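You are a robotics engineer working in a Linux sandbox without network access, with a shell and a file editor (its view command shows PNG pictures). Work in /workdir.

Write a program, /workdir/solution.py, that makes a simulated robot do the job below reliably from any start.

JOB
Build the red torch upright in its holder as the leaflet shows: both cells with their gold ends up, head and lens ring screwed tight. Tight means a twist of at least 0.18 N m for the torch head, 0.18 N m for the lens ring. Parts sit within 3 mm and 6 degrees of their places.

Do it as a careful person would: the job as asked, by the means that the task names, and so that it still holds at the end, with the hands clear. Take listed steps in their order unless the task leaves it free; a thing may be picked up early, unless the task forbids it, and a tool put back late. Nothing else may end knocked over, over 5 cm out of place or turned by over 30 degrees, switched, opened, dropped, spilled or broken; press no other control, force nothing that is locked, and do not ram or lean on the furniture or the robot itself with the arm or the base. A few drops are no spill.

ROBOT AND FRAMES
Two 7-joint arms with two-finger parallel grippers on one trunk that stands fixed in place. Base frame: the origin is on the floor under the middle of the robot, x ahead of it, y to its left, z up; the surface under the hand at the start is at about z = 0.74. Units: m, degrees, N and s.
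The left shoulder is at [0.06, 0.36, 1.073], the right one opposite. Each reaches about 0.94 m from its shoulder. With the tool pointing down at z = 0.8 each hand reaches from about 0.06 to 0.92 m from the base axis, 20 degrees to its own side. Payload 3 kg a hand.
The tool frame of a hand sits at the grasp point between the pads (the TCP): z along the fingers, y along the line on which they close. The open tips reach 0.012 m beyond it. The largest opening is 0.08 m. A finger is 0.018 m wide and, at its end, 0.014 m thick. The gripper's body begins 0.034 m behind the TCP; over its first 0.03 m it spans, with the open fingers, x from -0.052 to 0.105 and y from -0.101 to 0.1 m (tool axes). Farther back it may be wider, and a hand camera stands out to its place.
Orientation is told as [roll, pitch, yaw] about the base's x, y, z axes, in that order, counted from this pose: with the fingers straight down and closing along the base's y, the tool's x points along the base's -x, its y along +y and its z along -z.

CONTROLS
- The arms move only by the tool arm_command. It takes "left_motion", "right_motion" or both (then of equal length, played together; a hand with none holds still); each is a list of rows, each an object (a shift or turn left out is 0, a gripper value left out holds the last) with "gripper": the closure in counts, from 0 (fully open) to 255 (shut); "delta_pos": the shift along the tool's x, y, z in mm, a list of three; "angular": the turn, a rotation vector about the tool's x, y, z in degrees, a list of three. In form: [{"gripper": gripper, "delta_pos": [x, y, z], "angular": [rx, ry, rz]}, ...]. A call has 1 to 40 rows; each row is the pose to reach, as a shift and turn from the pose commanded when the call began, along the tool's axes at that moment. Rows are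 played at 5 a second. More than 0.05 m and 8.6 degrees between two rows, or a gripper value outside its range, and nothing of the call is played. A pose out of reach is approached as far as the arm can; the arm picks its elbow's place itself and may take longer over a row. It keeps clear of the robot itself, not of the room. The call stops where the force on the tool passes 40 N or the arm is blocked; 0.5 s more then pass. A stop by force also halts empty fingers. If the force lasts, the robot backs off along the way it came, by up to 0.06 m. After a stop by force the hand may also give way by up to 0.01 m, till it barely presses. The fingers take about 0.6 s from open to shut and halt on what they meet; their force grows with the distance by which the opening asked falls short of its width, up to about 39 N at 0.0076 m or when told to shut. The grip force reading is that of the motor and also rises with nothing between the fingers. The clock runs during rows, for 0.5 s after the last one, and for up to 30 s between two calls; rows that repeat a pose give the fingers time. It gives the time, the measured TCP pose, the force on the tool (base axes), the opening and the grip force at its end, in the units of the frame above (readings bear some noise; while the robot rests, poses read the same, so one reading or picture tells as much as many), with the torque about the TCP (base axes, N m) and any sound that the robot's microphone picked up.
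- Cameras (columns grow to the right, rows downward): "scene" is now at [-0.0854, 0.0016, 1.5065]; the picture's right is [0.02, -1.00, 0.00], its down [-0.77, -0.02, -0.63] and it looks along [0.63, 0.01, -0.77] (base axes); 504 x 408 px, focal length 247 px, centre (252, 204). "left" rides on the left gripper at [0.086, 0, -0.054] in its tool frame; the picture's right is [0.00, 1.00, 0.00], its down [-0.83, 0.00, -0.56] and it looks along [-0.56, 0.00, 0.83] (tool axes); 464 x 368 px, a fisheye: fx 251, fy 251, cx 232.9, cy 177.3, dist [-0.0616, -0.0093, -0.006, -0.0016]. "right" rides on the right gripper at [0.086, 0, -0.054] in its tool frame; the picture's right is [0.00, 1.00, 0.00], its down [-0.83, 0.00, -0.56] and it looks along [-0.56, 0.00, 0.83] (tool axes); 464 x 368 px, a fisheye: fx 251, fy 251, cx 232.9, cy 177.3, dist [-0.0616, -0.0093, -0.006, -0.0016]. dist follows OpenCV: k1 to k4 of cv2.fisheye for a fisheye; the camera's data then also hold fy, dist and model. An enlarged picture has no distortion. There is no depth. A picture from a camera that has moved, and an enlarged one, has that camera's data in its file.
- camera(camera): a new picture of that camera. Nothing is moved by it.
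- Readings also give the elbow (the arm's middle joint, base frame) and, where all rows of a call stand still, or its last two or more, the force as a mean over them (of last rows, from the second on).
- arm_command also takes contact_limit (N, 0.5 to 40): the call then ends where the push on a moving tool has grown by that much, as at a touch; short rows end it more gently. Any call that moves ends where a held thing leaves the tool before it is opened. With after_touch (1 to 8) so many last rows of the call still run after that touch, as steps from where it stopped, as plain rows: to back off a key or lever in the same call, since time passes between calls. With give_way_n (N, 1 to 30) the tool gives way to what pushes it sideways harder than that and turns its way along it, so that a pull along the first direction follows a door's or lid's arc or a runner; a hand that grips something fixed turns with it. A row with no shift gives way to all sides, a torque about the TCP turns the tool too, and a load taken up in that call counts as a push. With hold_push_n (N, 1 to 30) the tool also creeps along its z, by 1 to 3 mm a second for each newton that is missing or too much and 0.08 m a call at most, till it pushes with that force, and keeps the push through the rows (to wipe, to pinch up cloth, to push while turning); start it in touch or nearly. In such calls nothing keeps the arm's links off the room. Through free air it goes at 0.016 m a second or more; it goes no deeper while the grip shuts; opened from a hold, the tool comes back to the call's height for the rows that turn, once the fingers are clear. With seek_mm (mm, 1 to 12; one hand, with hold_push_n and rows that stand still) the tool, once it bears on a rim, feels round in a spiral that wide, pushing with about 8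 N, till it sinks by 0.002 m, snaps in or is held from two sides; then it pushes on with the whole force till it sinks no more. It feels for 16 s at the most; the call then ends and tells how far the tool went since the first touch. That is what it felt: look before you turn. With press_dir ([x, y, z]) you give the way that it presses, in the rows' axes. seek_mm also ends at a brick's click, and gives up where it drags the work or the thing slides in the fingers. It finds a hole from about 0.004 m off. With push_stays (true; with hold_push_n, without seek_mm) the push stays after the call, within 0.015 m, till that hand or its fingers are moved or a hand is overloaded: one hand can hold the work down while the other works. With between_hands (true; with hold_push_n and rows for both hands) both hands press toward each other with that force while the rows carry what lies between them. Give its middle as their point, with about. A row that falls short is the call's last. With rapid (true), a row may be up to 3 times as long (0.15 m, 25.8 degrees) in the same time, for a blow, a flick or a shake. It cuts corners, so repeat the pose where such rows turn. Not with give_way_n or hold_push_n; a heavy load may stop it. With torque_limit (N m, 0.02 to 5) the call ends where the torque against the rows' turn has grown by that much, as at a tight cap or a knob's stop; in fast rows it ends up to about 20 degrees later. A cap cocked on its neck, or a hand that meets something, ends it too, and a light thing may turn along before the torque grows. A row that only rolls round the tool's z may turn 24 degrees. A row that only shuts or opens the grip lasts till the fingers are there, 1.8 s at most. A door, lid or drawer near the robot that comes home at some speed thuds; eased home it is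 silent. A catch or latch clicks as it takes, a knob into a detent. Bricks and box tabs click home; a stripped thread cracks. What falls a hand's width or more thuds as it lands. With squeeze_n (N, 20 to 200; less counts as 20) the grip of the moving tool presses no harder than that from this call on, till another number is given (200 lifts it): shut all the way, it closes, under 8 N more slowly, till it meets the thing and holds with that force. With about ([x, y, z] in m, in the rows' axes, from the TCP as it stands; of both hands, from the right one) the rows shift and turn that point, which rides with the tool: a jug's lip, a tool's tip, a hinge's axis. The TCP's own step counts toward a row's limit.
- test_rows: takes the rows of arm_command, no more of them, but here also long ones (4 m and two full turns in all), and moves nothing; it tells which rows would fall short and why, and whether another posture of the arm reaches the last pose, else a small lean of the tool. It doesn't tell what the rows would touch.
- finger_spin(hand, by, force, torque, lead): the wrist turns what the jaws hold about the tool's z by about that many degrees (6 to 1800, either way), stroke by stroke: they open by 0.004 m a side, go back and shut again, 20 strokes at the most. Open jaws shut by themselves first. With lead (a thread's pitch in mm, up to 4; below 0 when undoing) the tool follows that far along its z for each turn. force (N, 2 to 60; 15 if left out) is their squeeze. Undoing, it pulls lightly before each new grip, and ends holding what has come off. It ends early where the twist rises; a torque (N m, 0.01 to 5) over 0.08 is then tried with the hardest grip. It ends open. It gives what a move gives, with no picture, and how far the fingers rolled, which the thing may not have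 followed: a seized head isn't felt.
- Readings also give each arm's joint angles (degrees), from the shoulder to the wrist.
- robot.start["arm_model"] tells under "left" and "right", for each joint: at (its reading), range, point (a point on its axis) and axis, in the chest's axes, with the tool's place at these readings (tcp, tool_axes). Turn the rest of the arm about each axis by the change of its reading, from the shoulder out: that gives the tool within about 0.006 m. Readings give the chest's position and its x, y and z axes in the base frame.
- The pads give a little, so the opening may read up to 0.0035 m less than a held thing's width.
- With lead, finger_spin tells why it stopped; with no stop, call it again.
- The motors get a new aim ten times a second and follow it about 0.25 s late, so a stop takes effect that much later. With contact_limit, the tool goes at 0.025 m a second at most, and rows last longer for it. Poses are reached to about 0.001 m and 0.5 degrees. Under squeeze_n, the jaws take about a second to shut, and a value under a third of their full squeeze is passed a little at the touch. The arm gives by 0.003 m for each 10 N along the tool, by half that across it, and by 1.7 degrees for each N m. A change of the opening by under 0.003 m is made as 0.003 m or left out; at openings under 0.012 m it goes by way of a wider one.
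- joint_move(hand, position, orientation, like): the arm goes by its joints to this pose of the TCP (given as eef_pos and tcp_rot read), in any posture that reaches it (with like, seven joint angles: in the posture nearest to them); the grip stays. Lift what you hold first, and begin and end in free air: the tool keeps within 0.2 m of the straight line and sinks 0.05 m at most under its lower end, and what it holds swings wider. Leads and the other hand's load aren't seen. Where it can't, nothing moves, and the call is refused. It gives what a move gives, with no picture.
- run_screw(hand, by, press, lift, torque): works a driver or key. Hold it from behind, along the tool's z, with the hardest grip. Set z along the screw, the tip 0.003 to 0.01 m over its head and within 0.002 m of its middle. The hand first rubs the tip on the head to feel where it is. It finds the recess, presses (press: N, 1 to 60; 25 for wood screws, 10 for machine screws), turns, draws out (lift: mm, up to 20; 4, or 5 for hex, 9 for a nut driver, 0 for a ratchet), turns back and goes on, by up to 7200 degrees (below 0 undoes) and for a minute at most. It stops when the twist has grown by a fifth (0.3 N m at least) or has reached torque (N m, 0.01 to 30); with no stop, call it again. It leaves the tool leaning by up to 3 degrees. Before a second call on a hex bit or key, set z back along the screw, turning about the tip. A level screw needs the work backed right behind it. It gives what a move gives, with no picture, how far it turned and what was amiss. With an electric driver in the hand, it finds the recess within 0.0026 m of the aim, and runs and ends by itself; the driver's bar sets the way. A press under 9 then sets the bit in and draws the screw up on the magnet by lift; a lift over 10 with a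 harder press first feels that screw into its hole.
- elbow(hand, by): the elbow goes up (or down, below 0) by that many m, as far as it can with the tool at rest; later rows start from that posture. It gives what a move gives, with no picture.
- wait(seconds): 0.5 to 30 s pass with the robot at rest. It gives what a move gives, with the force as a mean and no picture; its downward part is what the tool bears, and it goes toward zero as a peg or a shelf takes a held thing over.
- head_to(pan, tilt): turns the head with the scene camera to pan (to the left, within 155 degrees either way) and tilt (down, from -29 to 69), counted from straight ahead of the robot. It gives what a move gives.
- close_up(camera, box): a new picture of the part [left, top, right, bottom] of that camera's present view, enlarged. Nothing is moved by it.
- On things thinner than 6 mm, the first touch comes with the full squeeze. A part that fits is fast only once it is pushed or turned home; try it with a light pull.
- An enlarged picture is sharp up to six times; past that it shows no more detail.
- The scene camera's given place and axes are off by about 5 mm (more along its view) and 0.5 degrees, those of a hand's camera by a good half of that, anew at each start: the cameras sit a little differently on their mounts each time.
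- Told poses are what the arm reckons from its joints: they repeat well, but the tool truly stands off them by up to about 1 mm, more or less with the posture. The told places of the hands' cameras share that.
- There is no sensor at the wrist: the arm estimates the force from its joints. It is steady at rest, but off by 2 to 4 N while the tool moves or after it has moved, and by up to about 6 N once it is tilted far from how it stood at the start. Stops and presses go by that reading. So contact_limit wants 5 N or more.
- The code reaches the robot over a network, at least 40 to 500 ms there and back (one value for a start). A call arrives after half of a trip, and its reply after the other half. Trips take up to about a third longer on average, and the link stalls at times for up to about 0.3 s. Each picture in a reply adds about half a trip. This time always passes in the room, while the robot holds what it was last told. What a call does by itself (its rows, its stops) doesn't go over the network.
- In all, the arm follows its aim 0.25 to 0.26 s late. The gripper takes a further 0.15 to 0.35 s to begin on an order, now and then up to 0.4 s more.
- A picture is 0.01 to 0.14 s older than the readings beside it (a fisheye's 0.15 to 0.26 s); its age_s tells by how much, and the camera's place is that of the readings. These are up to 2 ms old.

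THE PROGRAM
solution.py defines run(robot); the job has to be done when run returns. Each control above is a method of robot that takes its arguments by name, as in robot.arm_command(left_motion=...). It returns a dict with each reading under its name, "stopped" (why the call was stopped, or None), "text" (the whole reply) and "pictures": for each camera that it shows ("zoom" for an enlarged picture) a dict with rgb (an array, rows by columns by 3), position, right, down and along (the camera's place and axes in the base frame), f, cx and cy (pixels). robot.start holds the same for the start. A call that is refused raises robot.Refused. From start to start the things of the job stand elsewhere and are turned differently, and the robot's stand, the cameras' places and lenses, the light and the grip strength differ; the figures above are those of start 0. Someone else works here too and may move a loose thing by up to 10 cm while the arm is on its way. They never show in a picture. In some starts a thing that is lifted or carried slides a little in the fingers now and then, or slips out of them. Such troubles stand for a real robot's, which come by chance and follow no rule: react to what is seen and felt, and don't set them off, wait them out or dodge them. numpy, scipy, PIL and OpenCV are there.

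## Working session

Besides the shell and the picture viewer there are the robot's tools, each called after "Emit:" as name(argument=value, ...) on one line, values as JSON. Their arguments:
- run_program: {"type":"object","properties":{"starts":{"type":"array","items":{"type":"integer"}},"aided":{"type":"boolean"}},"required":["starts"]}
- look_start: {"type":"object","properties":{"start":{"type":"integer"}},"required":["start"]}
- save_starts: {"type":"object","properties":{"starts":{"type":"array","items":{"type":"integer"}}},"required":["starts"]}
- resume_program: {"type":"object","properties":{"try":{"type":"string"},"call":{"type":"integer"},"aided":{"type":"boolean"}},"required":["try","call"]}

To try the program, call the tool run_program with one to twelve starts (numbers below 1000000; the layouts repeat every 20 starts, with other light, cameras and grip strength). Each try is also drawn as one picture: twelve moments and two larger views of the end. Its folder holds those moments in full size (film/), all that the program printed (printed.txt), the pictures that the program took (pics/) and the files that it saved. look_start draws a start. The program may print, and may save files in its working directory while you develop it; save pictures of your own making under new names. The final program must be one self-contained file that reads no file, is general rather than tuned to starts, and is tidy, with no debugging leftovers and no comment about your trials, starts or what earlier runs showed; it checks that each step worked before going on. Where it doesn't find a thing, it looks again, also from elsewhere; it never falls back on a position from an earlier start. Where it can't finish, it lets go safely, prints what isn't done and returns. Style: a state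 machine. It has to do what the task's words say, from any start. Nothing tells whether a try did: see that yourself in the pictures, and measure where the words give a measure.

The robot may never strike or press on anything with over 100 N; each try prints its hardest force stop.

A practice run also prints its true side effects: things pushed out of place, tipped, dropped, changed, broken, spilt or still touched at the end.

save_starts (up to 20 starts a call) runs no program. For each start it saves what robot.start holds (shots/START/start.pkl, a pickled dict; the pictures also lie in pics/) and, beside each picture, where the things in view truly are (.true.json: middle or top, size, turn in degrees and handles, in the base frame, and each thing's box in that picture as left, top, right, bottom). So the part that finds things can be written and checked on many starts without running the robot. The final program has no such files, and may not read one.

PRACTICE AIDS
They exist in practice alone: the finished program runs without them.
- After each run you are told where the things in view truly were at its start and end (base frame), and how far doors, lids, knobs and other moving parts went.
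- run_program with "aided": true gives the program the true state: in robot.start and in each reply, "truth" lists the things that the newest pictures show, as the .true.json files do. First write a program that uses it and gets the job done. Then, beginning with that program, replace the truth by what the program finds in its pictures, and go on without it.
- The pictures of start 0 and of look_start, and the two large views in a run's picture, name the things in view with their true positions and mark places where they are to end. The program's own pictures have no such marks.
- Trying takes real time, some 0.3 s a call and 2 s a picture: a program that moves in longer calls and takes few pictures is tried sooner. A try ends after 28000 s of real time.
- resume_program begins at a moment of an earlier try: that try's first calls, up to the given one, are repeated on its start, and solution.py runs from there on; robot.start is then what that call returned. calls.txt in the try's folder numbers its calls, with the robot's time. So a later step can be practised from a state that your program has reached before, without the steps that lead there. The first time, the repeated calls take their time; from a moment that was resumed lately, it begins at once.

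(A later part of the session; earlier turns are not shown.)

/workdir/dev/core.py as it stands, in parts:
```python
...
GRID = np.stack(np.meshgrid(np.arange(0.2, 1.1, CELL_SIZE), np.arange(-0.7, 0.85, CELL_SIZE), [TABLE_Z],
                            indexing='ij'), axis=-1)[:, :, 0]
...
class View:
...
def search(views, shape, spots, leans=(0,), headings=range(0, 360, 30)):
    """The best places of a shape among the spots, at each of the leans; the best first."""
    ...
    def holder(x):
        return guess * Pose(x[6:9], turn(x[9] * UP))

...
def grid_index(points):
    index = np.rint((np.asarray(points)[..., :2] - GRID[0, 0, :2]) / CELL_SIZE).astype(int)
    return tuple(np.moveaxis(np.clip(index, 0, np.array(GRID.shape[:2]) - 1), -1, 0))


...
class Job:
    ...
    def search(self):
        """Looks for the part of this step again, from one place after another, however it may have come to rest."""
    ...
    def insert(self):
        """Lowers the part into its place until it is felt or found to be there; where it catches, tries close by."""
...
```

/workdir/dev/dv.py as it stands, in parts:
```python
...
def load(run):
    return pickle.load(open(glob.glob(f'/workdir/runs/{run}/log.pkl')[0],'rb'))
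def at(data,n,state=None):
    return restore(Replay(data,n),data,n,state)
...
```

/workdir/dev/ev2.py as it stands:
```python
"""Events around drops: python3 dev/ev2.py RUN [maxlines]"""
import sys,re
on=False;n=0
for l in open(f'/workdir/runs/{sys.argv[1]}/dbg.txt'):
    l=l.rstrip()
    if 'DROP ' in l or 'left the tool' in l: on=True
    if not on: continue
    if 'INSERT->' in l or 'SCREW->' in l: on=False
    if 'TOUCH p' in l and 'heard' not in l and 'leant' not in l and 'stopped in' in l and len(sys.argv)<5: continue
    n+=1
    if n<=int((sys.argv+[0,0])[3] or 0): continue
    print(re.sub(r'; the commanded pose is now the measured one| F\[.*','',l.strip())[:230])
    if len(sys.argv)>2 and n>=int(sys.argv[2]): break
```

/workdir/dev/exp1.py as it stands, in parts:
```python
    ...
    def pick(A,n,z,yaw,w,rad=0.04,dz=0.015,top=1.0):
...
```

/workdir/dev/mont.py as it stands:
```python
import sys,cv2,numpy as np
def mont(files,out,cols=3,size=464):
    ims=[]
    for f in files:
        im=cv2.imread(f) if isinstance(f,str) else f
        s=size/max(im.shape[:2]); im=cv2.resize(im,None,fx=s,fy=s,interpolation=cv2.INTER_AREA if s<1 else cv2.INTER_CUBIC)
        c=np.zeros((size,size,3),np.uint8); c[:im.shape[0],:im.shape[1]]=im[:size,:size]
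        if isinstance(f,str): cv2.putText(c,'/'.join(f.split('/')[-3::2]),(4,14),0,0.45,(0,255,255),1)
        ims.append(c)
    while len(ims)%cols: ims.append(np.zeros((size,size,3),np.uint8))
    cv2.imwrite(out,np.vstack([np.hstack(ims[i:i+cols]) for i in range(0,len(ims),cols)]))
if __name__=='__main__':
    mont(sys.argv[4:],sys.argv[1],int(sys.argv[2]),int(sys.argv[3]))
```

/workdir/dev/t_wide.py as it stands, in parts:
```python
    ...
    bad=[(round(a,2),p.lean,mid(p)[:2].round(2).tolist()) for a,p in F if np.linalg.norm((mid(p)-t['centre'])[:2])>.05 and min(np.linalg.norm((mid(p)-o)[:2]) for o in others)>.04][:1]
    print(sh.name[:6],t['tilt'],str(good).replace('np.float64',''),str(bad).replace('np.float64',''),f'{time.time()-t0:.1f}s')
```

Emit:
run_program(starts=[64,65,66,67,68,69,70,71,72,73,74,75], aided=false)

```text
start 64: the program ran to its end; ended at 421 s after 155 calls; force stops 0; side effects: none; picture: runs/034_start64/film.png
truly, at the start (base frame, m): torch barrel middle [0.692, -0.141, 0.808], turned -75.0 degrees; round cell middle [0.67, 0.195, 0.765], turned 37.0 degrees; round cell middle [0.657, 0.013, 0.765], turned 148.0 degrees; lamp insert middle [0.463, -0.025, 0.75], turned -6.0 degrees; mirror cup middle [0.666, -0.269, 0.758], turned 162.0 degrees; torch head middle [0.545, -0.229, 0.765], turned -31.0 degrees; lens ring middle [0.391, -0.148, 0.749], turned -156.0 degrees; lantern globe middle [0.49, -0.425, 0.782], turned -90.0 degrees; lantern hood middle [0.64, -0.46, 0.763], turned -90.0 degrees; diffuser middle [0.48, -0.53, 0.775], turned -90.0 degrees; leaflet middle [0.874, -0.08, 0.873], turned -91.0 degrees
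truly, at the end (base frame, m): torch barrel middle [0.58, -0.07, 0.818], turned -90.0 degrees; mirror cup middle [0.581, -0.07, 0.917], turned 166.0 degrees; torch head middle [0.58, -0.07, 0.901], turned -42.0 degrees; lens ring middle [0.58, -0.07, 0.929], turned -168.0 degrees; lantern globe middle [0.49, -0.425, 0.782], turned -90.0 degrees; lantern hood middle [0.64, -0.46, 0.763], turned -90.0 degrees; diffuser middle [0.48, -0.53, 0.775], turned -90.0 degrees; lantern base middle [0.58, -0.65, 0.815], turned -90.0 degrees
The torch is built.

start 65: the program ran to its end; ended at 461 s after 173 calls; force stops 0; side effects: none; picture: runs/034_start65/film.png
truly, at the start (base frame, m): torch barrel middle [0.621, 0.164, 0.808], turned -156.0 degrees; round cell middle [0.642, 0.084, 0.765], turned -39.0 degrees; round cell middle [0.471, 0.039, 0.765], turned 96.0 degrees; lamp insert middle [0.465, 0.179, 0.75], turned -6.0 degrees; mirror cup middle [0.557, -0.089, 0.758], turned 125.0 degrees; torch head middle [0.734, -0.285, 0.765], turned 162.0 degrees; lens ring middle [0.504, -0.207, 0.749], turned 109.0 degrees; lantern globe middle [0.49, -0.375, 0.782], turned -90.0 degrees; lantern hood middle [0.64, -0.41, 0.763], turned -90.0 degrees; diffuser middle [0.48, -0.48, 0.775], turned -90.0 degrees; leaflet middle [0.829, 0.019, 0.873], turned -84.0 degrees; thumb nut middle [0.45, -0.57, 0.748], turned -90.0 degrees; lantern base middle [0.58, -0.6, 0.815], turned -90.0 degrees
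truly, at the end (base frame, m): torch barrel middle [0.58, -0.02, 0.818], turned -149.0 degrees; lamp insert middle [0.581, -0.02, 0.889], turned -9.0 degrees; mirror cup middle [0.58, -0.02, 0.917], turned 120.0 degrees; torch head middle [0.58, -0.02, 0.901], turned 157.0 degrees; lens ring middle [0.58, -0.02, 0.929], turned 86.0 degrees; lantern globe middle [0.49, -0.375, 0.782], turned -90.0 degrees; lantern hood middle [0.64, -0.41, 0.763], turned -90.0 degrees; diffuser middle [0.48, -0.48, 0.775], turned -90.0 degrees; lantern base middle [0.58, -0.6, 0.815], turned -90.0 degrees; thumb nut middle [0.45, -0.57, 0.748], turned -90.0 degrees; leaflet middle [0.849, -0.6, 0.873], turned -90.0 degrees
The torch is built.

start 66: the program ran to its end; ended at 559 s after 189 calls; force stops 0; side effects: none; picture: runs/034_start66/film.png
truly, at the start (base frame, m): torch barrel middle [0.62, 0.134, 0.808], turned -80.0 degrees; round cell middle [0.557, 0.221, 0.765], turned -167.0 degrees; round cell middle [0.797, 0.295, 0.765], turned 27.0 degrees; lamp insert middle [0.799, -0.074, 0.75], turned -67.0 degrees; mirror cup middle [0.716, 0.177, 0.758], turned -13.0 degrees; torch head middle [0.601, -0.123, 0.765], turned -147.0 degrees; lens ring middle [0.66, -0.217, 0.749], turned -164.0 degrees; lantern globe middle [0.64, -0.325, 0.782], turned -90.0 degrees; diffuser middle [0.63, -0.43, 0.775], turned -90.0 degrees; lantern hood middle [0.79, -0.36, 0.763], turned -90.0 degrees; leaflet middle [1.0, 0.055, 0.873], turned -103.0 degrees
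truly, at the end (base frame, m): torch barrel middle [0.73, 0.03, 0.818], turned -89.0 degrees; mirror cup middle [0.73, 0.03, 0.917], turned -3.0 degrees; torch head middle [0.73, 0.03, 0.901], turned -165.0 degrees; lens ring middle [0.73, 0.03, 0.929], turned -169.0 degrees; lantern globe middle [0.64, -0.325, 0.782], turned -90.0 degrees; diffuser middle [0.63, -0.43, 0.775], turned -90.0 degrees; thumb nut middle [0.6, -0.52, 0.748], turned -90.0 degrees; lantern hood middle [0.79, -0.36, 0.763], turned -90.0 degrees; lantern base middle [0.73, -0.55, 0.815], turned -90.0 degrees; thumb nut middle [0.6, -0.58, 0.748], turned -90.0 degrees
The torch is built.

start 67: the program ran to its end; ended at 450 s after 157 calls; force stops 0; side effects: none; picture: runs/034_start67/film.png
truly, at the start (base frame, m): torch barrel middle [0.68, 0.045, 0.808], turned 169.0 degrees; round cell middle [0.775, 0.057, 0.765], turned 178.0 degrees; round cell middle [0.745, 0.25, 0.765], turned 21.0 degrees; lamp insert middle [0.614, 0.111, 0.75], turned -24.0 degrees; mirror cup middle [0.513, -0.247, 0.758], turned 48.0 degrees; torch head middle [0.677, -0.195, 0.765], turned -134.0 degrees; lens ring middle [0.592, -0.127, 0.749], turned 72.0 degrees; lantern globe middle [0.59, -0.425, 0.782], turned -90.0 degrees; diffuser middle [0.58, -0.53, 0.775], turned -90.0 degrees
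truly, at the end (base frame, m): torch barrel middle [0.68, -0.07, 0.818], turned 148.0 degrees; lamp insert middle [0.68, -0.07, 0.889], turned -27.0 degrees; mirror cup middle [0.68, -0.07, 0.917], turned 48.0 degrees; torch head middle [0.68, -0.07, 0.901], turned -150.0 degrees; lens ring middle [0.68, -0.07, 0.929], turned 74.0 degrees; lantern globe middle [0.59, -0.425, 0.782], turned -90.0 degrees; diffuser middle [0.58, -0.53, 0.775], turned -90.0 degrees; lantern hood middle [0.74, -0.46, 0.763], turned -90.0 degrees; thumb nut middle [0.55, -0.62, 0.748], turned -90.0 degrees; lantern base middle [0.68, -0.65, 0.815], turned -90.0 degrees
The torch is built.

start 68: the program ran to its end; ended at 434 s after 160 calls; force stops 0; side effects: none; picture: runs/034_start68/film.png
truly, at the start (base frame, m): torch barrel middle [0.513, 0.028, 0.808], turned 66.0 degrees; round cell middle [0.702, 0.096, 0.765], turned 33.0 degrees; round cell middle [0.688, 0.185, 0.765], turned 131.0 degrees; lamp insert middle [0.627, 0.051, 0.75], turned 59.0 degrees; mirror cup middle [0.715, -0.131, 0.758], turned 177.0 degrees; torch head middle [0.568, -0.045, 0.765], turned 92.0 degrees; lens ring middle [0.684, -0.321, 0.749], turned -175.0 degrees; lantern globe middle [0.59, -0.425, 0.782], turned -90.0 degrees; diffuser middle [0.58, -0.53, 0.775], turned -90.0 degrees
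truly, at the end (base frame, m): torch barrel middle [0.68, -0.07, 0.818], turned 91.0 degrees; mirror cup middle [0.68, -0.07, 0.917], turned 171.0 degrees; torch head middle [0.68, -0.07, 0.901], turned 73.0 degrees; lens ring middle [0.68, -0.07, 0.929], turned -160.0 degrees; lantern globe middle [0.59, -0.425, 0.782], turned -90.0 degrees; diffuser middle [0.58, -0.53, 0.775], turned -90.0 degrees; lantern hood middle [0.74, -0.46, 0.763], turned -90.0 degrees; thumb nut middle [0.55, -0.62, 0.748], turned -90.0 degrees; lantern base middle [0.68, -0.65, 0.815], turned -90.0 degrees
The torch is built.

start 69: the program ran to its end; ended at 466 s after 214 calls; force stops 0; side effects: ht cell0 on the floor; picture: runs/034_start69/film.png
truly, at the start (base frame, m): torch barrel middle [0.469, -0.119, 0.808], turned -177.0 degrees; round cell middle [0.443, -0.063, 0.765], turned 25.0 degrees; round cell middle [0.558, 0.014, 0.765], turned -31.0 degrees; lamp insert middle [0.682, 0.033, 0.75], turned 158.0 degrees; mirror cup middle [0.586, -0.232, 0.758], turned -169.0 degrees; torch head middle [0.6, 0.097, 0.765], turned -175.0 degrees; lens ring middle [0.56, -0.319, 0.749], turned -117.0 degrees; lantern globe middle [0.49, -0.425, 0.782], turned -90.0 degrees; diffuser middle [0.48, -0.53, 0.775], turned -90.0 degrees; leaflet middle [0.842, -0.02, 0.873], turned -89.0 degrees; thumb nut middle [0.45, -0.62, 0.748], turned -90.0 degrees; lantern hood middle [0.64, -0.46, 0.763], turned -90.0 degrees; lantern base middle [0.58, -0.65, 0.815], turned -90.0 degrees; thumb nut middle [0.45, -0.68, 0.748], turned -90.0 degrees
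truly, at the end (base frame, m): torch barrel middle [0.58, -0.07, 0.818], turned -150.0 degrees; round cell middle [0.58, -0.071, 0.803], turned 25.0 degrees; lamp insert middle [0.682, 0.033, 0.75], turned 158.0 degrees; mirror cup middle [0.586, -0.232, 0.758], turned -169.0 degrees; torch head middle [0.599, 0.099, 0.765], turned -175.0 degrees; lens ring middle [0.56, -0.319, 0.749], turned -117.0 degrees; lantern globe middle [0.49, -0.425, 0.782], turned -90.0 degrees; lantern hood middle [0.64, -0.46, 0.763], turned -90.0 degrees; diffuser middle [0.48, -0.53, 0.775], turned -90.0 degrees; lantern base middle [0.58, -0.65, 0.815], turned -90.0 degrees
Not done: the cell was not found. Left to do: cell, lamp insert, head, mirror cup, lens ring

start 70: the program ran to its end; ended at 448 s after 158 calls; force stops 0; side effects: none; picture: runs/034_start70/film.png
truly, at the start (base frame, m): torch barrel middle [0.47, -0.124, 0.808], turned -110.0 degrees; round cell middle [0.749, -0.155, 0.765], turned 172.0 degrees; round cell middle [0.516, 0.174, 0.765], turned 142.0 degrees; lamp insert middle [0.636, 0.109, 0.75], turned 77.0 degrees; mirror cup middle [0.573, -0.165, 0.758], turned -99.0 degrees; torch head middle [0.478, -0.025, 0.765], turned 151.0 degrees; lens ring middle [0.515, -0.277, 0.749], turned -16.0 degrees; lantern globe middle [0.54, -0.425, 0.782], turned -90.0 degrees; diffuser middle [0.53, -0.53, 0.775], turned -90.0 degrees; lantern hood middle [0.69, -0.46, 0.763], turned -90.0 degrees; thumb nut middle [0.5, -0.62, 0.748], turned -90.0 degrees; lantern base middle [0.63, -0.65, 0.815], turned -90.0 degrees; thumb nut middle [0.5, -0.68, 0.748], turned -90.0 degrees
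truly, at the end (base frame, m): torch barrel middle [0.63, -0.07, 0.818], turned -90.0 degrees; round cell middle [0.63, -0.069, 0.803], turned 133.0 degrees; lamp insert middle [0.63, -0.07, 0.889], turned 76.0 degrees; mirror cup middle [0.63, -0.07, 0.917], turned -98.0 degrees; torch head middle [0.63, -0.07, 0.901], turned 133.0 degrees; lens ring middle [0.63, -0.07, 0.929], turned -31.0 degrees; lantern globe middle [0.54, -0.425, 0.782], turned -90.0 degrees; diffuser middle [0.53, -0.53, 0.775], turned -90.0 degrees; lantern hood middle [0.69, -0.46, 0.763], turned -90.0 degrees; lantern base middle [0.63, -0.65, 0.815], turned -90.0 degrees; thumb nut middle [0.5, -0.62, 0.748], turned -90.0 degrees
The torch is built.

start 71: the program ran to its end; ended at 509 s after 169 calls; force stops 0; side effects: none; picture: runs/034_start71/film.png
truly, at the start (base frame, m): torch barrel middle [0.54, -0.127, 0.808], turned -72.0 degrees; round cell middle [0.608, -0.184, 0.765], turned -115.0 degrees; round cell middle [0.665, -0.163, 0.765], turned -66.0 degrees; lamp insert middle [0.693, 0.061, 0.75], turned 98.0 degrees; mirror cup middle [0.767, 0.003, 0.758], turned 82.0 degrees; torch head middle [0.761, -0.324, 0.765], turned -121.0 degrees; lens ring middle [0.632, -0.328, 0.749], turned 44.0 degrees; lantern globe middle [0.59, -0.425, 0.782], turned -90.0 degrees; diffuser middle [0.58, -0.53, 0.775], turned -90.0 degrees; thumb nut middle [0.55, -0.62, 0.748], turned -90.0 degrees
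truly, at the end (base frame, m): torch barrel middle [0.68, -0.07, 0.818], turned -92.0 degrees; mirror cup middle [0.68, -0.07, 0.917], turned 95.0 degrees; torch head middle [0.68, -0.07, 0.901], turned -142.0 degrees; lens ring middle [0.68, -0.07, 0.929], turned 47.0 degrees; lantern globe middle [0.59, -0.425, 0.782], turned -90.0 degrees; diffuser middle [0.58, -0.53, 0.775], turned -90.0 degrees; lantern hood middle [0.74, -0.46, 0.763], turned -90.0 degrees; thumb nut middle [0.55, -0.62, 0.748], turned -90.0 degrees; lantern base middle [0.68, -0.65, 0.815], turned -90.0 degrees
The torch is built.

start 72: the program ran to its end; ended at 526 s after 231 calls; force stops 0; side effects: none; picture: runs/034_start72/film.png
truly, at the start (base frame, m): torch barrel middle [0.651, -0.083, 0.808], turned 51.0 degrees; round cell middle [0.579, 0.138, 0.765], turned -149.0 degrees; round cell middle [0.668, 0.365, 0.765], turned 14.0 degrees; lamp insert middle [0.633, 0.206, 0.75], turned 63.0 degrees; mirror cup middle [0.527, -0.187, 0.758], turned 34.0 degrees; torch head middle [0.507, -0.091, 0.765], turned -86.0 degrees; lens ring middle [0.729, 0.05, 0.749], turned 41.0 degrees; lantern globe middle [0.54, -0.325, 0.782], turned -90.0 degrees; diffuser middle [0.53, -0.43, 0.775], turned -90.0 degrees; lantern hood middle [0.69, -0.36, 0.763], turned -90.0 degrees; thumb nut middle [0.5, -0.52, 0.748], turned -90.0 degrees; leaflet middle [0.909, -0.021, 0.873], turned -86.0 degrees; lantern base middle [0.63, -0.55, 0.815], turned -90.0 degrees
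truly, at the end (base frame, m): torch barrel middle [0.63, 0.03, 0.818], turned 31.0 degrees; lamp insert middle [0.631, 0.029, 0.889], turned 75.0 degrees; mirror cup middle [0.63, 0.029, 0.917], turned 43.0 degrees; torch head middle [0.63, 0.03, 0.901], turned 51.0 degrees; lens ring middle [0.63, 0.03, 0.929], turned 24.0 degrees; lantern globe middle [0.54, -0.325, 0.782], turned -90.0 degrees; diffuser middle [0.53, -0.43, 0.775], turned -90.0 degrees; lantern hood middle [0.69, -0.36, 0.763], turned -90.0 degrees; lantern base middle [0.63, -0.55, 0.815], turned -90.0 degrees; thumb nut middle [0.5, -0.52, 0.748], turned -90.0 degrees; thumb nut middle [0.5, -0.58, 0.748], turned -90.0 degrees; leaflet middle [0.899, -0.55, 0.873], turned -90.0 degrees
The torch is built.

start 73: the program ran to its end; ended at 682 s after 236 calls; force stops 0; side effects: none; picture: runs/034_start73/film.png
truly, at the start (base frame, m): torch barrel middle [0.793, 0.07, 0.808], turned 69.0 degrees; round cell middle [0.697, -0.196, 0.765], turned 2.0 degrees; round cell middle [0.669, 0.222, 0.765], turned -22.0 degrees; lamp insert middle [0.725, 0.285, 0.75], turned 171.0 degrees; mirror cup middle [0.681, 0.096, 0.758], turned -176.0 degrees; torch head middle [0.841, -0.1, 0.765], turned -21.0 degrees; lens ring middle [0.615, -0.092, 0.749], turned 19.0 degrees; lantern globe middle [0.64, -0.375, 0.782], turned -90.0 degrees
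truly, at the end (base frame, m): torch barrel middle [0.731, -0.02, 0.818], turned 30.0 degrees; mirror cup middle [0.73, -0.02, 0.917], turned -179.0 degrees; torch head middle [0.731, -0.02, 0.901], turned -34.0 degrees; lens ring middle [0.731, -0.02, 0.929], turned 3.0 degrees; lantern globe middle [0.64, -0.375, 0.782], turned -90.0 degrees; diffuser middle [0.63, -0.48, 0.775], turned -90.0 degrees; lantern hood middle [0.79, -0.41, 0.763], turned -90.0 degrees; thumb nut middle [0.6, -0.57, 0.748], turned -90.0 degrees; lantern base middle [0.73, -0.6, 0.815], turned -90.0 degrees; thumb nut middle [0.6, -0.63, 0.748], turned -90.0 degrees
The torch is built.

start 74: the program ran to its end; ended at 498 s after 166 calls; force stops 0; side effects: none; picture: runs/034_start74/film.png
truly, at the start (base frame, m): torch barrel middle [0.806, 0.21, 0.808], turned -151.0 degrees; round cell middle [0.543, 0.276, 0.765], turned 3.0 degrees; round cell middle [0.601, 0.111, 0.765], turned 10.0 degrees; lamp insert middle [0.696, 0.184, 0.75], turned 49.0 degrees; mirror cup middle [0.793, -0.022, 0.758], turned -119.0 degrees; torch head middle [0.621, -0.062, 0.765], turned 12.0 degrees; lens ring middle [0.748, -0.136, 0.749], turned -25.0 degrees; lantern globe middle [0.59, -0.325, 0.782], turned -90.0 degrees; diffuser middle [0.58, -0.43, 0.775], turned -90.0 degrees; lantern hood middle [0.74, -0.36, 0.763], turned -90.0 degrees; thumb nut middle [0.55, -0.52, 0.748], turned -90.0 degrees
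truly, at the end (base frame, m): torch barrel middle [0.68, 0.03, 0.818], turned -150.0 degrees; mirror cup middle [0.68, 0.03, 0.917], turned -16.0 degrees; torch head middle [0.68, 0.03, 0.901], turned -1.0 degrees; lens ring middle [0.68, 0.03, 0.929], turned -21.0 degrees; lantern globe middle [0.59, -0.325, 0.782], turned -90.0 degrees; diffuser middle [0.58, -0.43, 0.775], turned -90.0 degrees; lantern hood middle [0.74, -0.36, 0.763], turned -90.0 degrees; thumb nut middle [0.55, -0.52, 0.748], turned -90.0 degrees; lantern base middle [0.68, -0.55, 0.815], turned -90.0 degrees; thumb nut middle [0.55, -0.58, 0.748], turned -90.0 degrees
The torch is built.

start 75: the program ran to its end; ended at 512 s after 157 calls; force stops 0; side effects: none; picture: runs/034_start75/film.png
truly, at the start (base frame, m): torch barrel middle [0.588, -0.236, 0.808], turned 159.0 degrees; round cell middle [0.627, 0.098, 0.765], turned -110.0 degrees; round cell middle [0.54, 0.045, 0.765], turned -19.0 degrees; lamp insert middle [0.624, 0.022, 0.75], turned -118.0 degrees; mirror cup middle [0.419, -0.115, 0.758], turned -143.0 degrees; torch head middle [0.457, 0.067, 0.765], turned -18.0 degrees; lens ring middle [0.424, -0.235, 0.749], turned 6.0 degrees; lantern globe middle [0.49, -0.425, 0.782], turned -90.0 degrees; diffuser middle [0.48, -0.53, 0.775], turned -90.0 degrees; lantern hood middle [0.64, -0.46, 0.763], turned -90.0 degrees; thumb nut middle [0.45, -0.62, 0.748], turned -90.0 degrees; lantern base middle [0.58, -0.65, 0.815], turned -90.0 degrees
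truly, at the end (base frame, m): torch barrel middle [0.58, -0.07, 0.818], turned 152.0 degrees; mirror cup middle [0.58, -0.07, 0.917], turned -147.0 degrees; torch head middle [0.58, -0.07, 0.901], turned -37.0 degrees; lens ring middle [0.58, -0.07, 0.929], turned -9.0 degrees; lantern globe middle [0.49, -0.425, 0.782], turned -90.0 degrees; lantern hood middle [0.64, -0.46, 0.763], turned -90.0 degrees; diffuser middle [0.48, -0.53, 0.775], turned -90.0 degrees; lantern base middle [0.58, -0.65, 0.815], turned -90.0 degrees
The torch is built.
```

```bash
cd /workdir && python3 dev/ev3.py 034 | cut -c1-700
```

```text
start64 
start65 |SLIP@95 lamp found[lamp0]/1
start66 |SLIP@79 cell found[cell90]/1 set cell8 A>moved@171
start67 
start68 !out of reach@141 !out of reach@143
start69 |SLIP@62 cell found[]/4 |SLIP@97 cell found[cell0]/4 |SLIP@130 cell found[cell89]/5 set cell19 PLAN->SEARCH@189 found[]/3GIVEUP
start70 
start71 GRASP->SEARCH@94 found[lamp0]/1
start72 set lens0 |SLIP@134 head found[head180]/1 set head98 set head14 nudge1@205
start73 |SLIP@46 barr found[barr0]/1 |SLIP@77 cell found[cell89]/1 slide@96[ 0.5 -0.2 3.2][-0. 0.2 0. ] |SLIP@110 cell found[cell90]/1 !out of reach@127 set cell5 nudge2@226 slide@226[ 1. -0.1 -0.2][-4.8 -0. 0.2]
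start74 set mirr2
start75 
```

```bash
cd /workdir; python3 dev/ev2.py 034_start69 14 | cut -c1-330; echo; grep -B4 -A5 "GRASP->SEARCH" runs/034_start71/dbg.txt | cut -c1-260; sed -n 60,64p runs/034_start69/calls.txt
```

```text
[62 123s arm_command] heard: thud | stopped in row 9 (right hand): the held thing left the tool p[0.4433, -0.0622, 0.9366]
[63 124s arm_command] heard: thud, thud p[0.4436, -0.0623, 0.9365]
63 124s CARRY->SEARCH
88 174s SEARCH->PLAN  <cell [ 0.553 -0.1    0.766] 160 0.26> <cell [ 0.569 -0.003  0.766] 163 0.21> <cell [ 0.551 -0.099  0.765] 174 0.41> <cell [ 0.551 -0.041  0.765] 171 0.48>
88 174s PLAN->APPROACH cell left at [0.5589 0.0156 0.783 ] yaw -75 tilt 0 clear 15 spare 170
92 188s APPROACH->GRASP  share 0.97 moved 2.7 lean 0
96 196s GRASP->CARRY gap 0.0254 held [ 0.   0.3 43.5] ax [ 0. -0.] share 0.97
[97 199s arm_command] stopped in row 6 (left hand): the held thing left the tool p[0.557, 0.013, 0.886]
98 200s CARRY->SEARCH
stock - [] + ['cell [0.557 0.013 0.765]']
121 246s SEARCH->PLAN  <cell [0.557 0.013 0.765] 0 0.82> <cell [ 0.597 -0.438  0.759] 106 0.22> <cell [ 0.553 -0.099  0.765] 171 0.47> <cell [ 0.553 -0.04   0.765] 173 0.42>
121 246s PLAN->APPROACH cell right at [0.5571 0.0132 0.783 ] yaw 57 tilt 10 clear 20 spare 122
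125 263s APPROACH->GRASP  share 0.97 moved 2.2 lean 0
129 271s GRASP->CARRY gap 0.0258 held [-6.8 -0.4 42.3] ax [10. -0.] share 0.98

82 162s INSERT->CHECK  slide [ 0.1 -0.  -0. ] [-0.1 -0.  -0. ] 0.99 z 117.2
85 164s CHECK->PLAN  share 0.76 off [-0.1  0.3 -0.6] tilt [-0.4 -0.8]
86 171s PLAN->APPROACH lamp insert left at [0.6917 0.0613 0.759 ] yaw -65 tilt 0 clear 34 spare 75
90 176s APPROACH->GRASP  share 0.95 moved 2.4 lean 0
94 185s GRASP->SEARCH 
   stock - [] + ['lamp insert [0.781 0.09  0.75 ]']
98 190s SEARCH->PLAN  <lamp insert [0.781 0.09  0.75 ] 0 0.92>
98 190s PLAN->APPROACH lamp insert left at [0.7811 0.0899 0.759 ] yaw -51 tilt -10 clear 28 spare 31
102 201s APPROACH->GRASP  share 0.96 moved 0.7 lean 0
106 210s GRASP->CARRY gap 0.0292 held [ 3.2  0.  18.5] ax [-9.9  0. ] share 0.98
60 119.4 s wait
61 119.7 s close_up
62 122.7 s arm_command
63 124.2 s arm_command
64 126.8 s arm_command
```

```bash
cd /workdir && cat > dev/t_slips.py <<'E'
import glob,re,numpy as np
rows=[]
for f in sorted(glob.glob('/workdir/runs/0*/dbg.txt')):
    L=open(f).read().split('\n'); part=None; holder=None; lying=False
    for i,l in enumerate(L):
        if m:=re.search(r'CALIBRATE->PLAN l \[.*?\] \[(.*?)\]',l): holder=np.array(m[1].split(),float)
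        if m:=re.search(r'PLAN->APPROACH (.*?) (left|right) at \[(.*?)\]',l): part=m[1]; pick=np.array(m[3].split(),float)
        if 'GRASP->' in l: lying='SET_DOWN' in l
        if 'left the tool' in l and holder is not None:
            p=np.array(re.search(r' p\[(.*?)\]',l)[1].split(','),float); land=None; lean=None
            for k in L[i+1:i+9]:
                if 'SEARCH->' in k:
                    for m in re.finditer(r'<'+part+r' \[(.*?)\] (\d+) ([\d.]+)>',k):
                        if float(m[3])>.5: land=np.array(m[1].split(),float); lean=int(m[2]); break
                    break
            rows.append((part[:4],round((p[2]-pick[2])*100,1),round(np.linalg.norm((p-pick)[:2])*100),None if land is None else round(np.linalg.norm((land-p)[:2])*100),lean,int(lying),f.split('/')[-2]))
for r in sorted(set(rows),key=lambda r:r[:2]):
    if r[0] in('cell',): print(r)
import collections
print(collections.Counter(r[0] for r in rows))
for n in('barr','lamp','head','mirr','lens'): print(n,[(r[1],r[3],r[4]) for r in sorted(rows,key=lambda r:r[1]) if r[0]==n])
E
python3 dev/t_slips.py | sed "s/np.float64//g; s/'//g"; python3 - <<'E'
import sys; sys.path.insert(0,'/workdir/dev')
from dv import *
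d=load('034_start69'); j,_=at(d,41,'GRASP') if (41,'GRASP') in [(n,s) for n,s,_ in d['snap']] else at(d,d['snap'][1][0])
free=j.chart==0; c=grid_index(np.array([.443,-.063]))[1]
print('near edge x',GRID[free[:,c].argmax(),0,0],'holder',j.holder.at)
E
```

```text
(cell, (3.8), 0, 1, 0, 0, 021_start9)
(cell, (5.5), 9, None, None, 0, 019_start10)
(cell, (6.3), 0, 1, 89, 1, 021_start19)
(cell, (6.3), 0, 0, 0, 0, 023_start36)
(cell, (6.4), 0, 0, 0, 0, 027_start42)
(cell, (6.6), 0, 1, 89, 1, 023_start33)
(cell, (6.8), 8, None, None, 0, 018_start6)
(cell, (6.8), 0, 1, 90, 1, 034_start73)
(cell, (6.9), 0, 1, 89, 1, 021_start19)
(cell, (7.0), 0, 0, 0, 0, 027_start42)
(cell, (7.0), 0, 2, 89, 1, 021_start19)
(cell, (7.1), 0, 6, 90, 1, 021_start18)
(cell, (7.1), 0, 0, 89, 1, 021_start19)
(cell, (7.1), 6, 3, 89, 1, 027_start47)
(cell, (7.1), 0, 2, 90, 1, 023_start39)
(cell, (7.2), 0, None, None, 0, 017_start8)
(cell, (7.2), 5, 2, 89, 1, 021_start19)
(cell, (7.4), 0, 4, 89, 0, 023_start34)
(cell, (7.4), 1, 1, 90, 1, 023_start39)
(cell, (7.9), 0, 0, 0, 0, 026_start6)
(cell, (8.0), 5, None, None, 0, 018_start9)
(cell, (8.2), 0, 4, 90, 0, 027_start45)
(cell, (8.4), 11, None, None, 0, 018_start10)
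(cell, (8.7), 0, 4, 89, 0, 027_start47)
(cell, (8.8), 0, 4, 89, 0, 024_start13)
(cell, (9.3), 0, 4, 89, 0, 023_start36)
(cell, (9.7), 0, 0, 0, 0, 024_start8)
(cell, (9.8), 12, 8, 89, 1, 026_start9)
(cell, (9.8), 0, 0, 0, 0, 026_start9)
(cell, (9.8), 20, 6, 89, 1, 026_start13)
(cell, (9.9), 3, 2, 89, 1, 026_start9)
(cell, (9.9), 13, 4, 90, 1, 026_start13)
(cell, (10.1), 0, 4, 89, 0, 027_start48)
(cell, (10.3), 0, 0, 0, 0, 034_start69)
(cell, (10.6), 0, 5, 90, 0, 024_start13)
(cell, (10.8), 0, 5, 89, 0, 027_start40)
(cell, (12.6), 0, 8, 180, 0, 021_start18)
(cell, (13.8), 8, None, None, 0, 019_start9)
(cell, (15.4), 0, None, None, 0, 034_start69)
(cell, (15.8), 0, 5, 90, 0, 034_start66)
(cell, (16.3), 0, 16, 89, 0, 034_start69)
(cell, (16.4), 0, 14, 89, 0, 027_start40)
(cell, (16.5), 0, 4, 89, 0, 021_start18)
(cell, (17.0), 0, 17, 89, 0, 028_start57)
(cell, (17.0), 0, 14, 89, 0, 026_start13)
(cell, (17.0), 17, 18, 88, 0, 021_start18)
(cell, (17.1), 0, 5, 89, 0, 027_start42)
(cell, (17.1), 7, 1, 90, 0, 028_start54)
(cell, (17.1), 0, 13, 89, 0, 034_start73)
(cell, (17.2), 0, 4, 89, 0, 024_start6)
(cell, (17.2), 0, 0, 0, 0, 026_start6)
Counter({cell: 51, lens: 25, head: 11, barr: 11, lamp: 9, mirr: 4})
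barr [((5.8), 0, 0), ((6.3), 0, 1), ((6.4), 0, 0), ((6.4), 0, 0), ((6.9), 3, 92), ((6.9), 0, 0), ((7.0), 10, 92), ((7.0), 0, 0), ((7.0), 0, 0), ((7.0), 0, 0), ((7.2), 2, 0)]
lamp [((7.1), 2, 0), ((7.2), 1, 0), ((8.3), 3, 0), ((8.7), 3, 0), ((8.8), 3, 0), ((9.3), 4, 0), ((9.7), 4, 0), ((13.5), 5, 0), ((15.0), 12, 0)]
head [((1.3), 1, 81), ((1.5), 11, 180), ((6.6), 12, 180), ((7.4), None, None), ((9.4), 7, 180), ((10.2), None, None), ((11.0), 9, 180), ((11.4), None, None), ((12.5), 4, 81), ((16.6), 20, 0), ((18.5), 3, 0)]
mirr [((7.0), 7, 180), ((7.2), 4, 59), ((7.6), 0, 0), ((20.2), 0, 0)]
lens [((2.9), 5, 180), ((3.4), 5, 180), ((4.6), 1, 180), ((5.7), 0, 180), ((5.8), 0, 180), ((6.2), 0, 180), ((6.2), 0, 180), ((6.6), 14, 180), ((6.9), 1, 180), ((6.9), 6, 180), ((7.0), 6, 180), ((7.1), 4, 180), ((7.2), 7, 180), ((7.3), 2, 0), ((8.4), 5, 180), ((8.4), 0, 0), ((8.5), 3, 180), ((11.3), 0, 0), ((12.0), 2, 0), ((12.9), 5, 180), ((14.3), 2, 0), ((20.6), 7, 180), ((21.9), 2, 180), ((22.0), 3, 180), ((22.0), 1, 0)]
near edge x 0.35200000000000015 holder [ 0.582  -0.0696  0.74  ]
```

```bash
cd /workdir && cat > dev/t_ph.py <<'E'
import glob,re,numpy as np
rows=[]
for f in sorted(glob.glob('/workdir/runs/02[4-9]*/dbg.txt')+glob.glob('/workdir/runs/03*/dbg.txt')):
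    holder=None
    for l in open(f):
        if m:=re.search(r'CALIBRATE->PLAN l \[.*?\] \[(.*?)\]',l): holder=np.array(m[1].split(),float)
        if holder is None: continue
        for m in re.finditer(r'<([a-z ]+) \[(.*?)\] (\d+) ([\d.]+)>',l):
            p=np.array(m[2].split(),float); d=(p-holder)[:2]
            if .38<float(m[4])<.62 or np.hypot(*d)<.06: rows.append((m[1][:4],float(m[4]),int(m[3]),(d*1e3).round().astype(int).tolist(),f.split('/')[-2].replace('_start','/')))
for r in sorted(rows): print(*r)
E
python3 dev/t_ph.py | column -c 200
```

```text
bash: column: command not found
Exception ignored on flushing sys.stdout:
BrokenPipeError: [Errno 32] Broken pipe
```

```bash
cd /workdir && python3 dev/t_ph.py | paste - - -
```

```text
barr 0.2 180 [41, -18] 024/2	barr 0.22 180 [41, -19] 024/2	barr 0.24 180 [28, -20] 024/2
barr 0.39 90 [-14, 63] 024/0	barr 0.39 99 [28, 59] 024/2	barr 0.4 87 [6, -71] 024/2
barr 0.42 93 [-16, -68] 024/0	barr 0.45 88 [14, -69] 024/5	barr 0.45 98 [6, 64] 024/5
barr 0.46 92 [6, -66] 024/2	barr 0.5 0 [40, 181] 026/5	barr 0.5 95 [19, -64] 024/2
barr 0.51 96 [18, -62] 024/2	barr 0.55 0 [3, 237] 028/60	barr 0.61 0 [40, 181] 026/5
cell 0.26 160 [-26, -30] 034/69	cell 0.26 171 [-3, -41] 026/1	cell 0.29 167 [-27, 30] 026/2
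cell 0.29 171 [-3, -54] 027/42	cell 0.32 173 [-28, -30] 026/2	cell 0.36 170 [-5, -47] 024/9
cell 0.36 172 [-2, 52] 034/69	cell 0.38 175 [-25, -28] 034/69	cell 0.38 176 [-26, 30] 034/69
cell 0.4 170 [-1, -54] 026/15	cell 0.4 173 [-26, 30] 034/69	cell 0.41 170 [-30, -33] 026/17
cell 0.41 170 [-27, -32] 027/42	cell 0.41 171 [-26, -29] 034/69	cell 0.41 174 [-28, -29] 034/69
cell 0.42 173 [-26, 30] 034/69	cell 0.42 174 [-28, -29] 026/15	cell 0.43 171 [-28, 29] 034/69
cell 0.44 174 [-28, -29] 034/69	cell 0.45 171 [-28, 30] 026/15	cell 0.47 171 [-26, -29] 034/69
cell 0.48 171 [-28, 29] 034/69	cell 0.5 169 [-30, 34] 024/8	cell 0.5 171 [-29, -29] 024/1
cell 0.53 169 [-32, 29] 024/8	cell 0.55 170 [-29, 30] 024/1	cell 0.65 173 [-31, -27] 024/9
head 0.52 180 [-77, -66] 034/72	head 0.56 180 [-42, -279] 026/13	head 0.57 180 [-15, -287] 026/13
lens 0.57 0 [-191, -77] 024/4	lens 0.61 180 [-25, -86] 027/45	mirr 0.41 58 [-95, -452] 026/2
mirr 0.42 57 [-95, -456] 026/2	mirr 0.45 45 [320, -382] 026/2	mirr 0.47 42 [318, -372] 026/2
```

```bash
cd /workdir && ls && wc -l src/*.py && grep -n "def look_around" -A60 src/e_job.py
```

```text
dev
pics
runs
shots
solution.py
src
src_018
src_023
start0
view
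  357 src/a_model.py
  399 src/b_vision.py
  203 src/c_arm.py
  145 src/d_room.py
  627 src/e_job.py
 1731 total
142:    def look_around(self, spots, fallen=False):
143-        """Strikes off the parts that are gone from their places, and looks closely at what may be a missing one."""
144-        arm, wide = self.arm, self.arm.look()
145-        self.loose = [thing for thing in self.loose if not wide.lacks(thing)]
146-        if not self.missing():
147-            return
148-        room = self.room()
149-        open_table = cv2.dilate((self.chart == 0).astype(np.uint8), np.ones((7, 7))) > 0
150-        in_sight = (thing for thing in self.candidates([wide], spots[open_table[grid_index(spots)]], 0.28, fallen)
151-                    if room.clearance(along_line(thing.middle + 0.01 * UP, wide.eye, 4 * MM)[0]) > 0)
152-        for thing in islice(in_sight, 6):
153-            view = arm.zoom(thing.hull, 0.022)
154-            if fallen:
155-                share, thing.pose = identify(view, thing)
156-            else:
157-                share, thing.pose = fit_on_table(view, thing.shape, thing.pose, 12 * MM)
158-            note(f'<{thing.shape.name} {thing.middle.round(3)} {thing.pose.lean} {share:.2f}>')
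159-            if share > 0.5 and self.is_new(thing):
160-                self.loose.append(thing)
161-
162-    def follow_slide(self):
163-        """Looks at the held part and allows for any slide since the grasp."""
164-        arm, (usual, before) = self.arm, self.last_fit
165-        share, now = fit_in_hand(arm.zoom((arm.tool * self.held)(self.shape.hull()), 0.012), self.shape, before)
166-        note(f'slide {((now.at - before.at) * 1e3).round(1)} {np.degrees(now.axis - before.axis).round(1)} {share:.2f}')
167-        if share > 0.7 * usual:
168-            self.held = now * before.inverse() * self.held
169-            self.last_fit = usual, now
170-
171-    # -- Moving about -------------------------------------------------------------------------
172-
173-    def travel(self, goal, gap=None):
174-        arm = self.arm
175-        load = None if self.held is None else self.held(self.shape.hull())
176-        return arm.follow(self.room().route(arm, arm.stance, goal, max(arm.gap, gap or 0), load), gap)
177-
178-    def use(self, arm):
179-        """Makes this the working arm, with the other one out of its way."""
180-        for other in self.arms:
181-            if other is not arm:
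182-                self.park(other)
183-        self.arm = arm
184-
185-    def park(self, arm):
186-        """Holds the hand out at its own side. Drawn in closer, the elbow would swing toward the wall."""
187-        rest = Stance(np.array([0.6, 0.34 * arm.side, 1.08]))
188-        if np.linalg.norm(arm.stance.at - rest.at) > 0.03:
189-            self.arm = arm
190-            self.travel(rest)
191-
192-    def put_down(self):
193-        """Sets the held part on the table and lifts the hand off it; tells whether it stayed in the hand so long."""
194-        arm, goal = self.arm, self.best_setting()
195-        note(f'to {goal.at.round(3)} yaw {goal.yaw:.0f} tilt {goal.tilt:.0f} lean {(goal.pose * self.held).lean}')
196-        self.travel(goal.shifted(0.015 * UP))
197-        if self.holds():
198-            arm.move(goal.shifted(-MM * UP), 0.004, contact_limit=TOUCH)
199-        if not self.holds():
200-            return False
201-        self.part, self.held = Thing(self.shape, self.shape.settled(arm.tool * self.held)), None
202-        self.loose.append(self.part)
```

```bash
cd /workdir && sed -n 1,141p src/e_job.py
```

```text
# ---------------------------------------------------------------------------------------------
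# The job
# ---------------------------------------------------------------------------------------------

TRIES_PER_STEP = 24
SQUEEZE = 30
TOUCH = 7
LOST = 'left the tool'
SURVEY_VIEWS = [(0.64, 0.20, 12), (0.54, 0.24, 0), (0.70, 0.26, 5)]                  # ahead, aside, tilt
HOLDER_VIEWS = [(0.3, -80), (0.11, -80), (0.11, -10), (0.11, 60), (0.25, 30),        # height, yaw
                (0.14, -40), (0.14, -130)]
NUDGES = [(0, 0, 0), (1, 0, 2), (-1, 0, -2), (0, 1, -2), (0, -1, 2), (0, 0, 0)]     # mm, mm, degrees


class State(Enum):
    SURVEY = auto()
    CALIBRATE = auto()
    SEARCH = auto()
    PLAN = auto()
    APPROACH = auto()
    GRASP = auto()
    SET_DOWN = auto()
    CARRY = auto()
    INSERT = auto()
    SCREW = auto()
    CHECK = auto()
    RETRIEVE = auto()
    FINISH = auto()
    GIVE_UP = auto()
    END = auto()


class Job:
    """The state machine. Each state is the method of its name and gives the next state."""

    def __init__(self, robot):
        self.robot = robot
        self.arms = [Arm(robot, 'left'), Arm(robot, 'right')]
        self.views = []             # (arm, wide view) from the survey
        self.holder = None
        self.chart = None
        self.loose = []             # the parts that are known to be on the table
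        self.index = 0              # how many steps are done
        self.step = STEPS[0]        # the step whose part is in hand: the next one, unless a part is moved early
        self.tries = 0
        self.part = None
        self.goal = None            # where the hand is to take the part
        self.held = None            # the part in the tool's frame
        self.last_fit = None        # the same as the camera last saw it, with the usual share of fitting edges
        self.done = False           # the hand felt the step go through
        self.trouble = ''

    def run(self, state=State.SURVEY):
        while state is not State.END:
            try:
                state = getattr(self, state.name.lower())()
            except self.robot.Refused as refusal:
                self.trouble = f'the robot refused a call: {refusal}'
                state = State.END if state is State.GIVE_UP else State.GIVE_UP

    # -- What is known ------------------------------------------------------------------------

    @property
    def early(self):
        return self.step is not STEPS[self.index]

    @property
    def shape(self):
        return self.step.shape

    @property
    def opening(self):
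        return self.shape.width(self.shape.waist) + PLAY

    def built(self, count=None):
        holder = self.arm.holder or self.holder
        steps = STEPS[:count or self.index]
        return [Thing(HOLDER, holder)] + [Thing(step.shape, Pose(holder.along(step.home))) for step in steps]

    def room(self, without=None):
        return Room(self.chart, self.built() + [thing for thing in self.loose if thing is not without])

    def missing(self):
        """The shapes that are still to be built in and whose places are not known."""
        needed = Counter(step.shape for step in STEPS[self.index:])
        return list((needed - Counter(thing.shape for thing in self.loose)).elements())

    def on_torch(self, part):
        return np.linalg.norm((part.middle - self.holder.at)[:2]) < 0.035

    def is_new(self, thing):
        return thing.shape in self.missing() and not any(map(thing.is_part_of, self.built()[:1] + self.loose))

    def holds(self):
        return self.arm.gap > 0.012 and LOST not in (self.arm.reply['stopped'] or '')

    def may_try_again(self):
        self.tries += 1
        self.trouble = f'the {self.shape.name} could not be put in its place'
        return self.tries <= TRIES_PER_STEP

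    def advance(self, index):
        self.index, self.tries, self.part = index, 0, None
        self.loose = [thing for thing in self.loose if LAST_STEP[thing.shape] >= index]
        return State.PLAN if index < len(STEPS) else State.FINISH

    def lost(self):
        """Notes where the part left the hand. Over the torch it may have fallen into its place."""
        self.part, self.held = Thing(self.shape, self.arm.tool * self.held), None
        self.arm.grip(self.opening)
        return State.CHECK if self.on_torch(self.part) and not self.early else State.SEARCH

    # -- Looking ------------------------------------------------------------------------------

    def candidates(self, views, spots, least, fallen=False):
        """What may be a missing part, the likeliest first. Those that are taken meanwhile rule out others."""
        finds = [(fit, Thing(shape, pose)) for shape in dict.fromkeys(self.missing())
                 for fit, pose in search(views, shape, spots, shape.rests if fallen else [0]) if fit > least]
        tried = {}
        for fit, thing in sorted(finds, key=score, reverse=True):
            others = tried.setdefault(thing.shape, [])
            if self.is_new(thing) and not any(map(thing.is_part_of, others)):
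                others.append(thing)
                yield thing

    def survey_zoom(self, thing):
        """An enlarged picture from the hand whose latest wide view shows the thing best."""
        arm, _ = max(self.views[-2:], key=lambda pair: match(pair[1:], thing.shape, thing.middle[None], UP[None])[0])
        return arm.zoom(thing.hull, 0.02)

    def find_holder(self, views):
        for _, guess in search(views, HOLDER, WORK_AREA)[:4]:
            share, pose = fit_holder(self.survey_zoom(Thing(HOLDER, guess)), guess)
            note(f'<holder {share:.2f}>')
            if share > 0.4:
                return Pose(np.r_[pose.at[:2], TABLE_Z], about_z(bearing(pose.axes[:, 0])))
        return None
```

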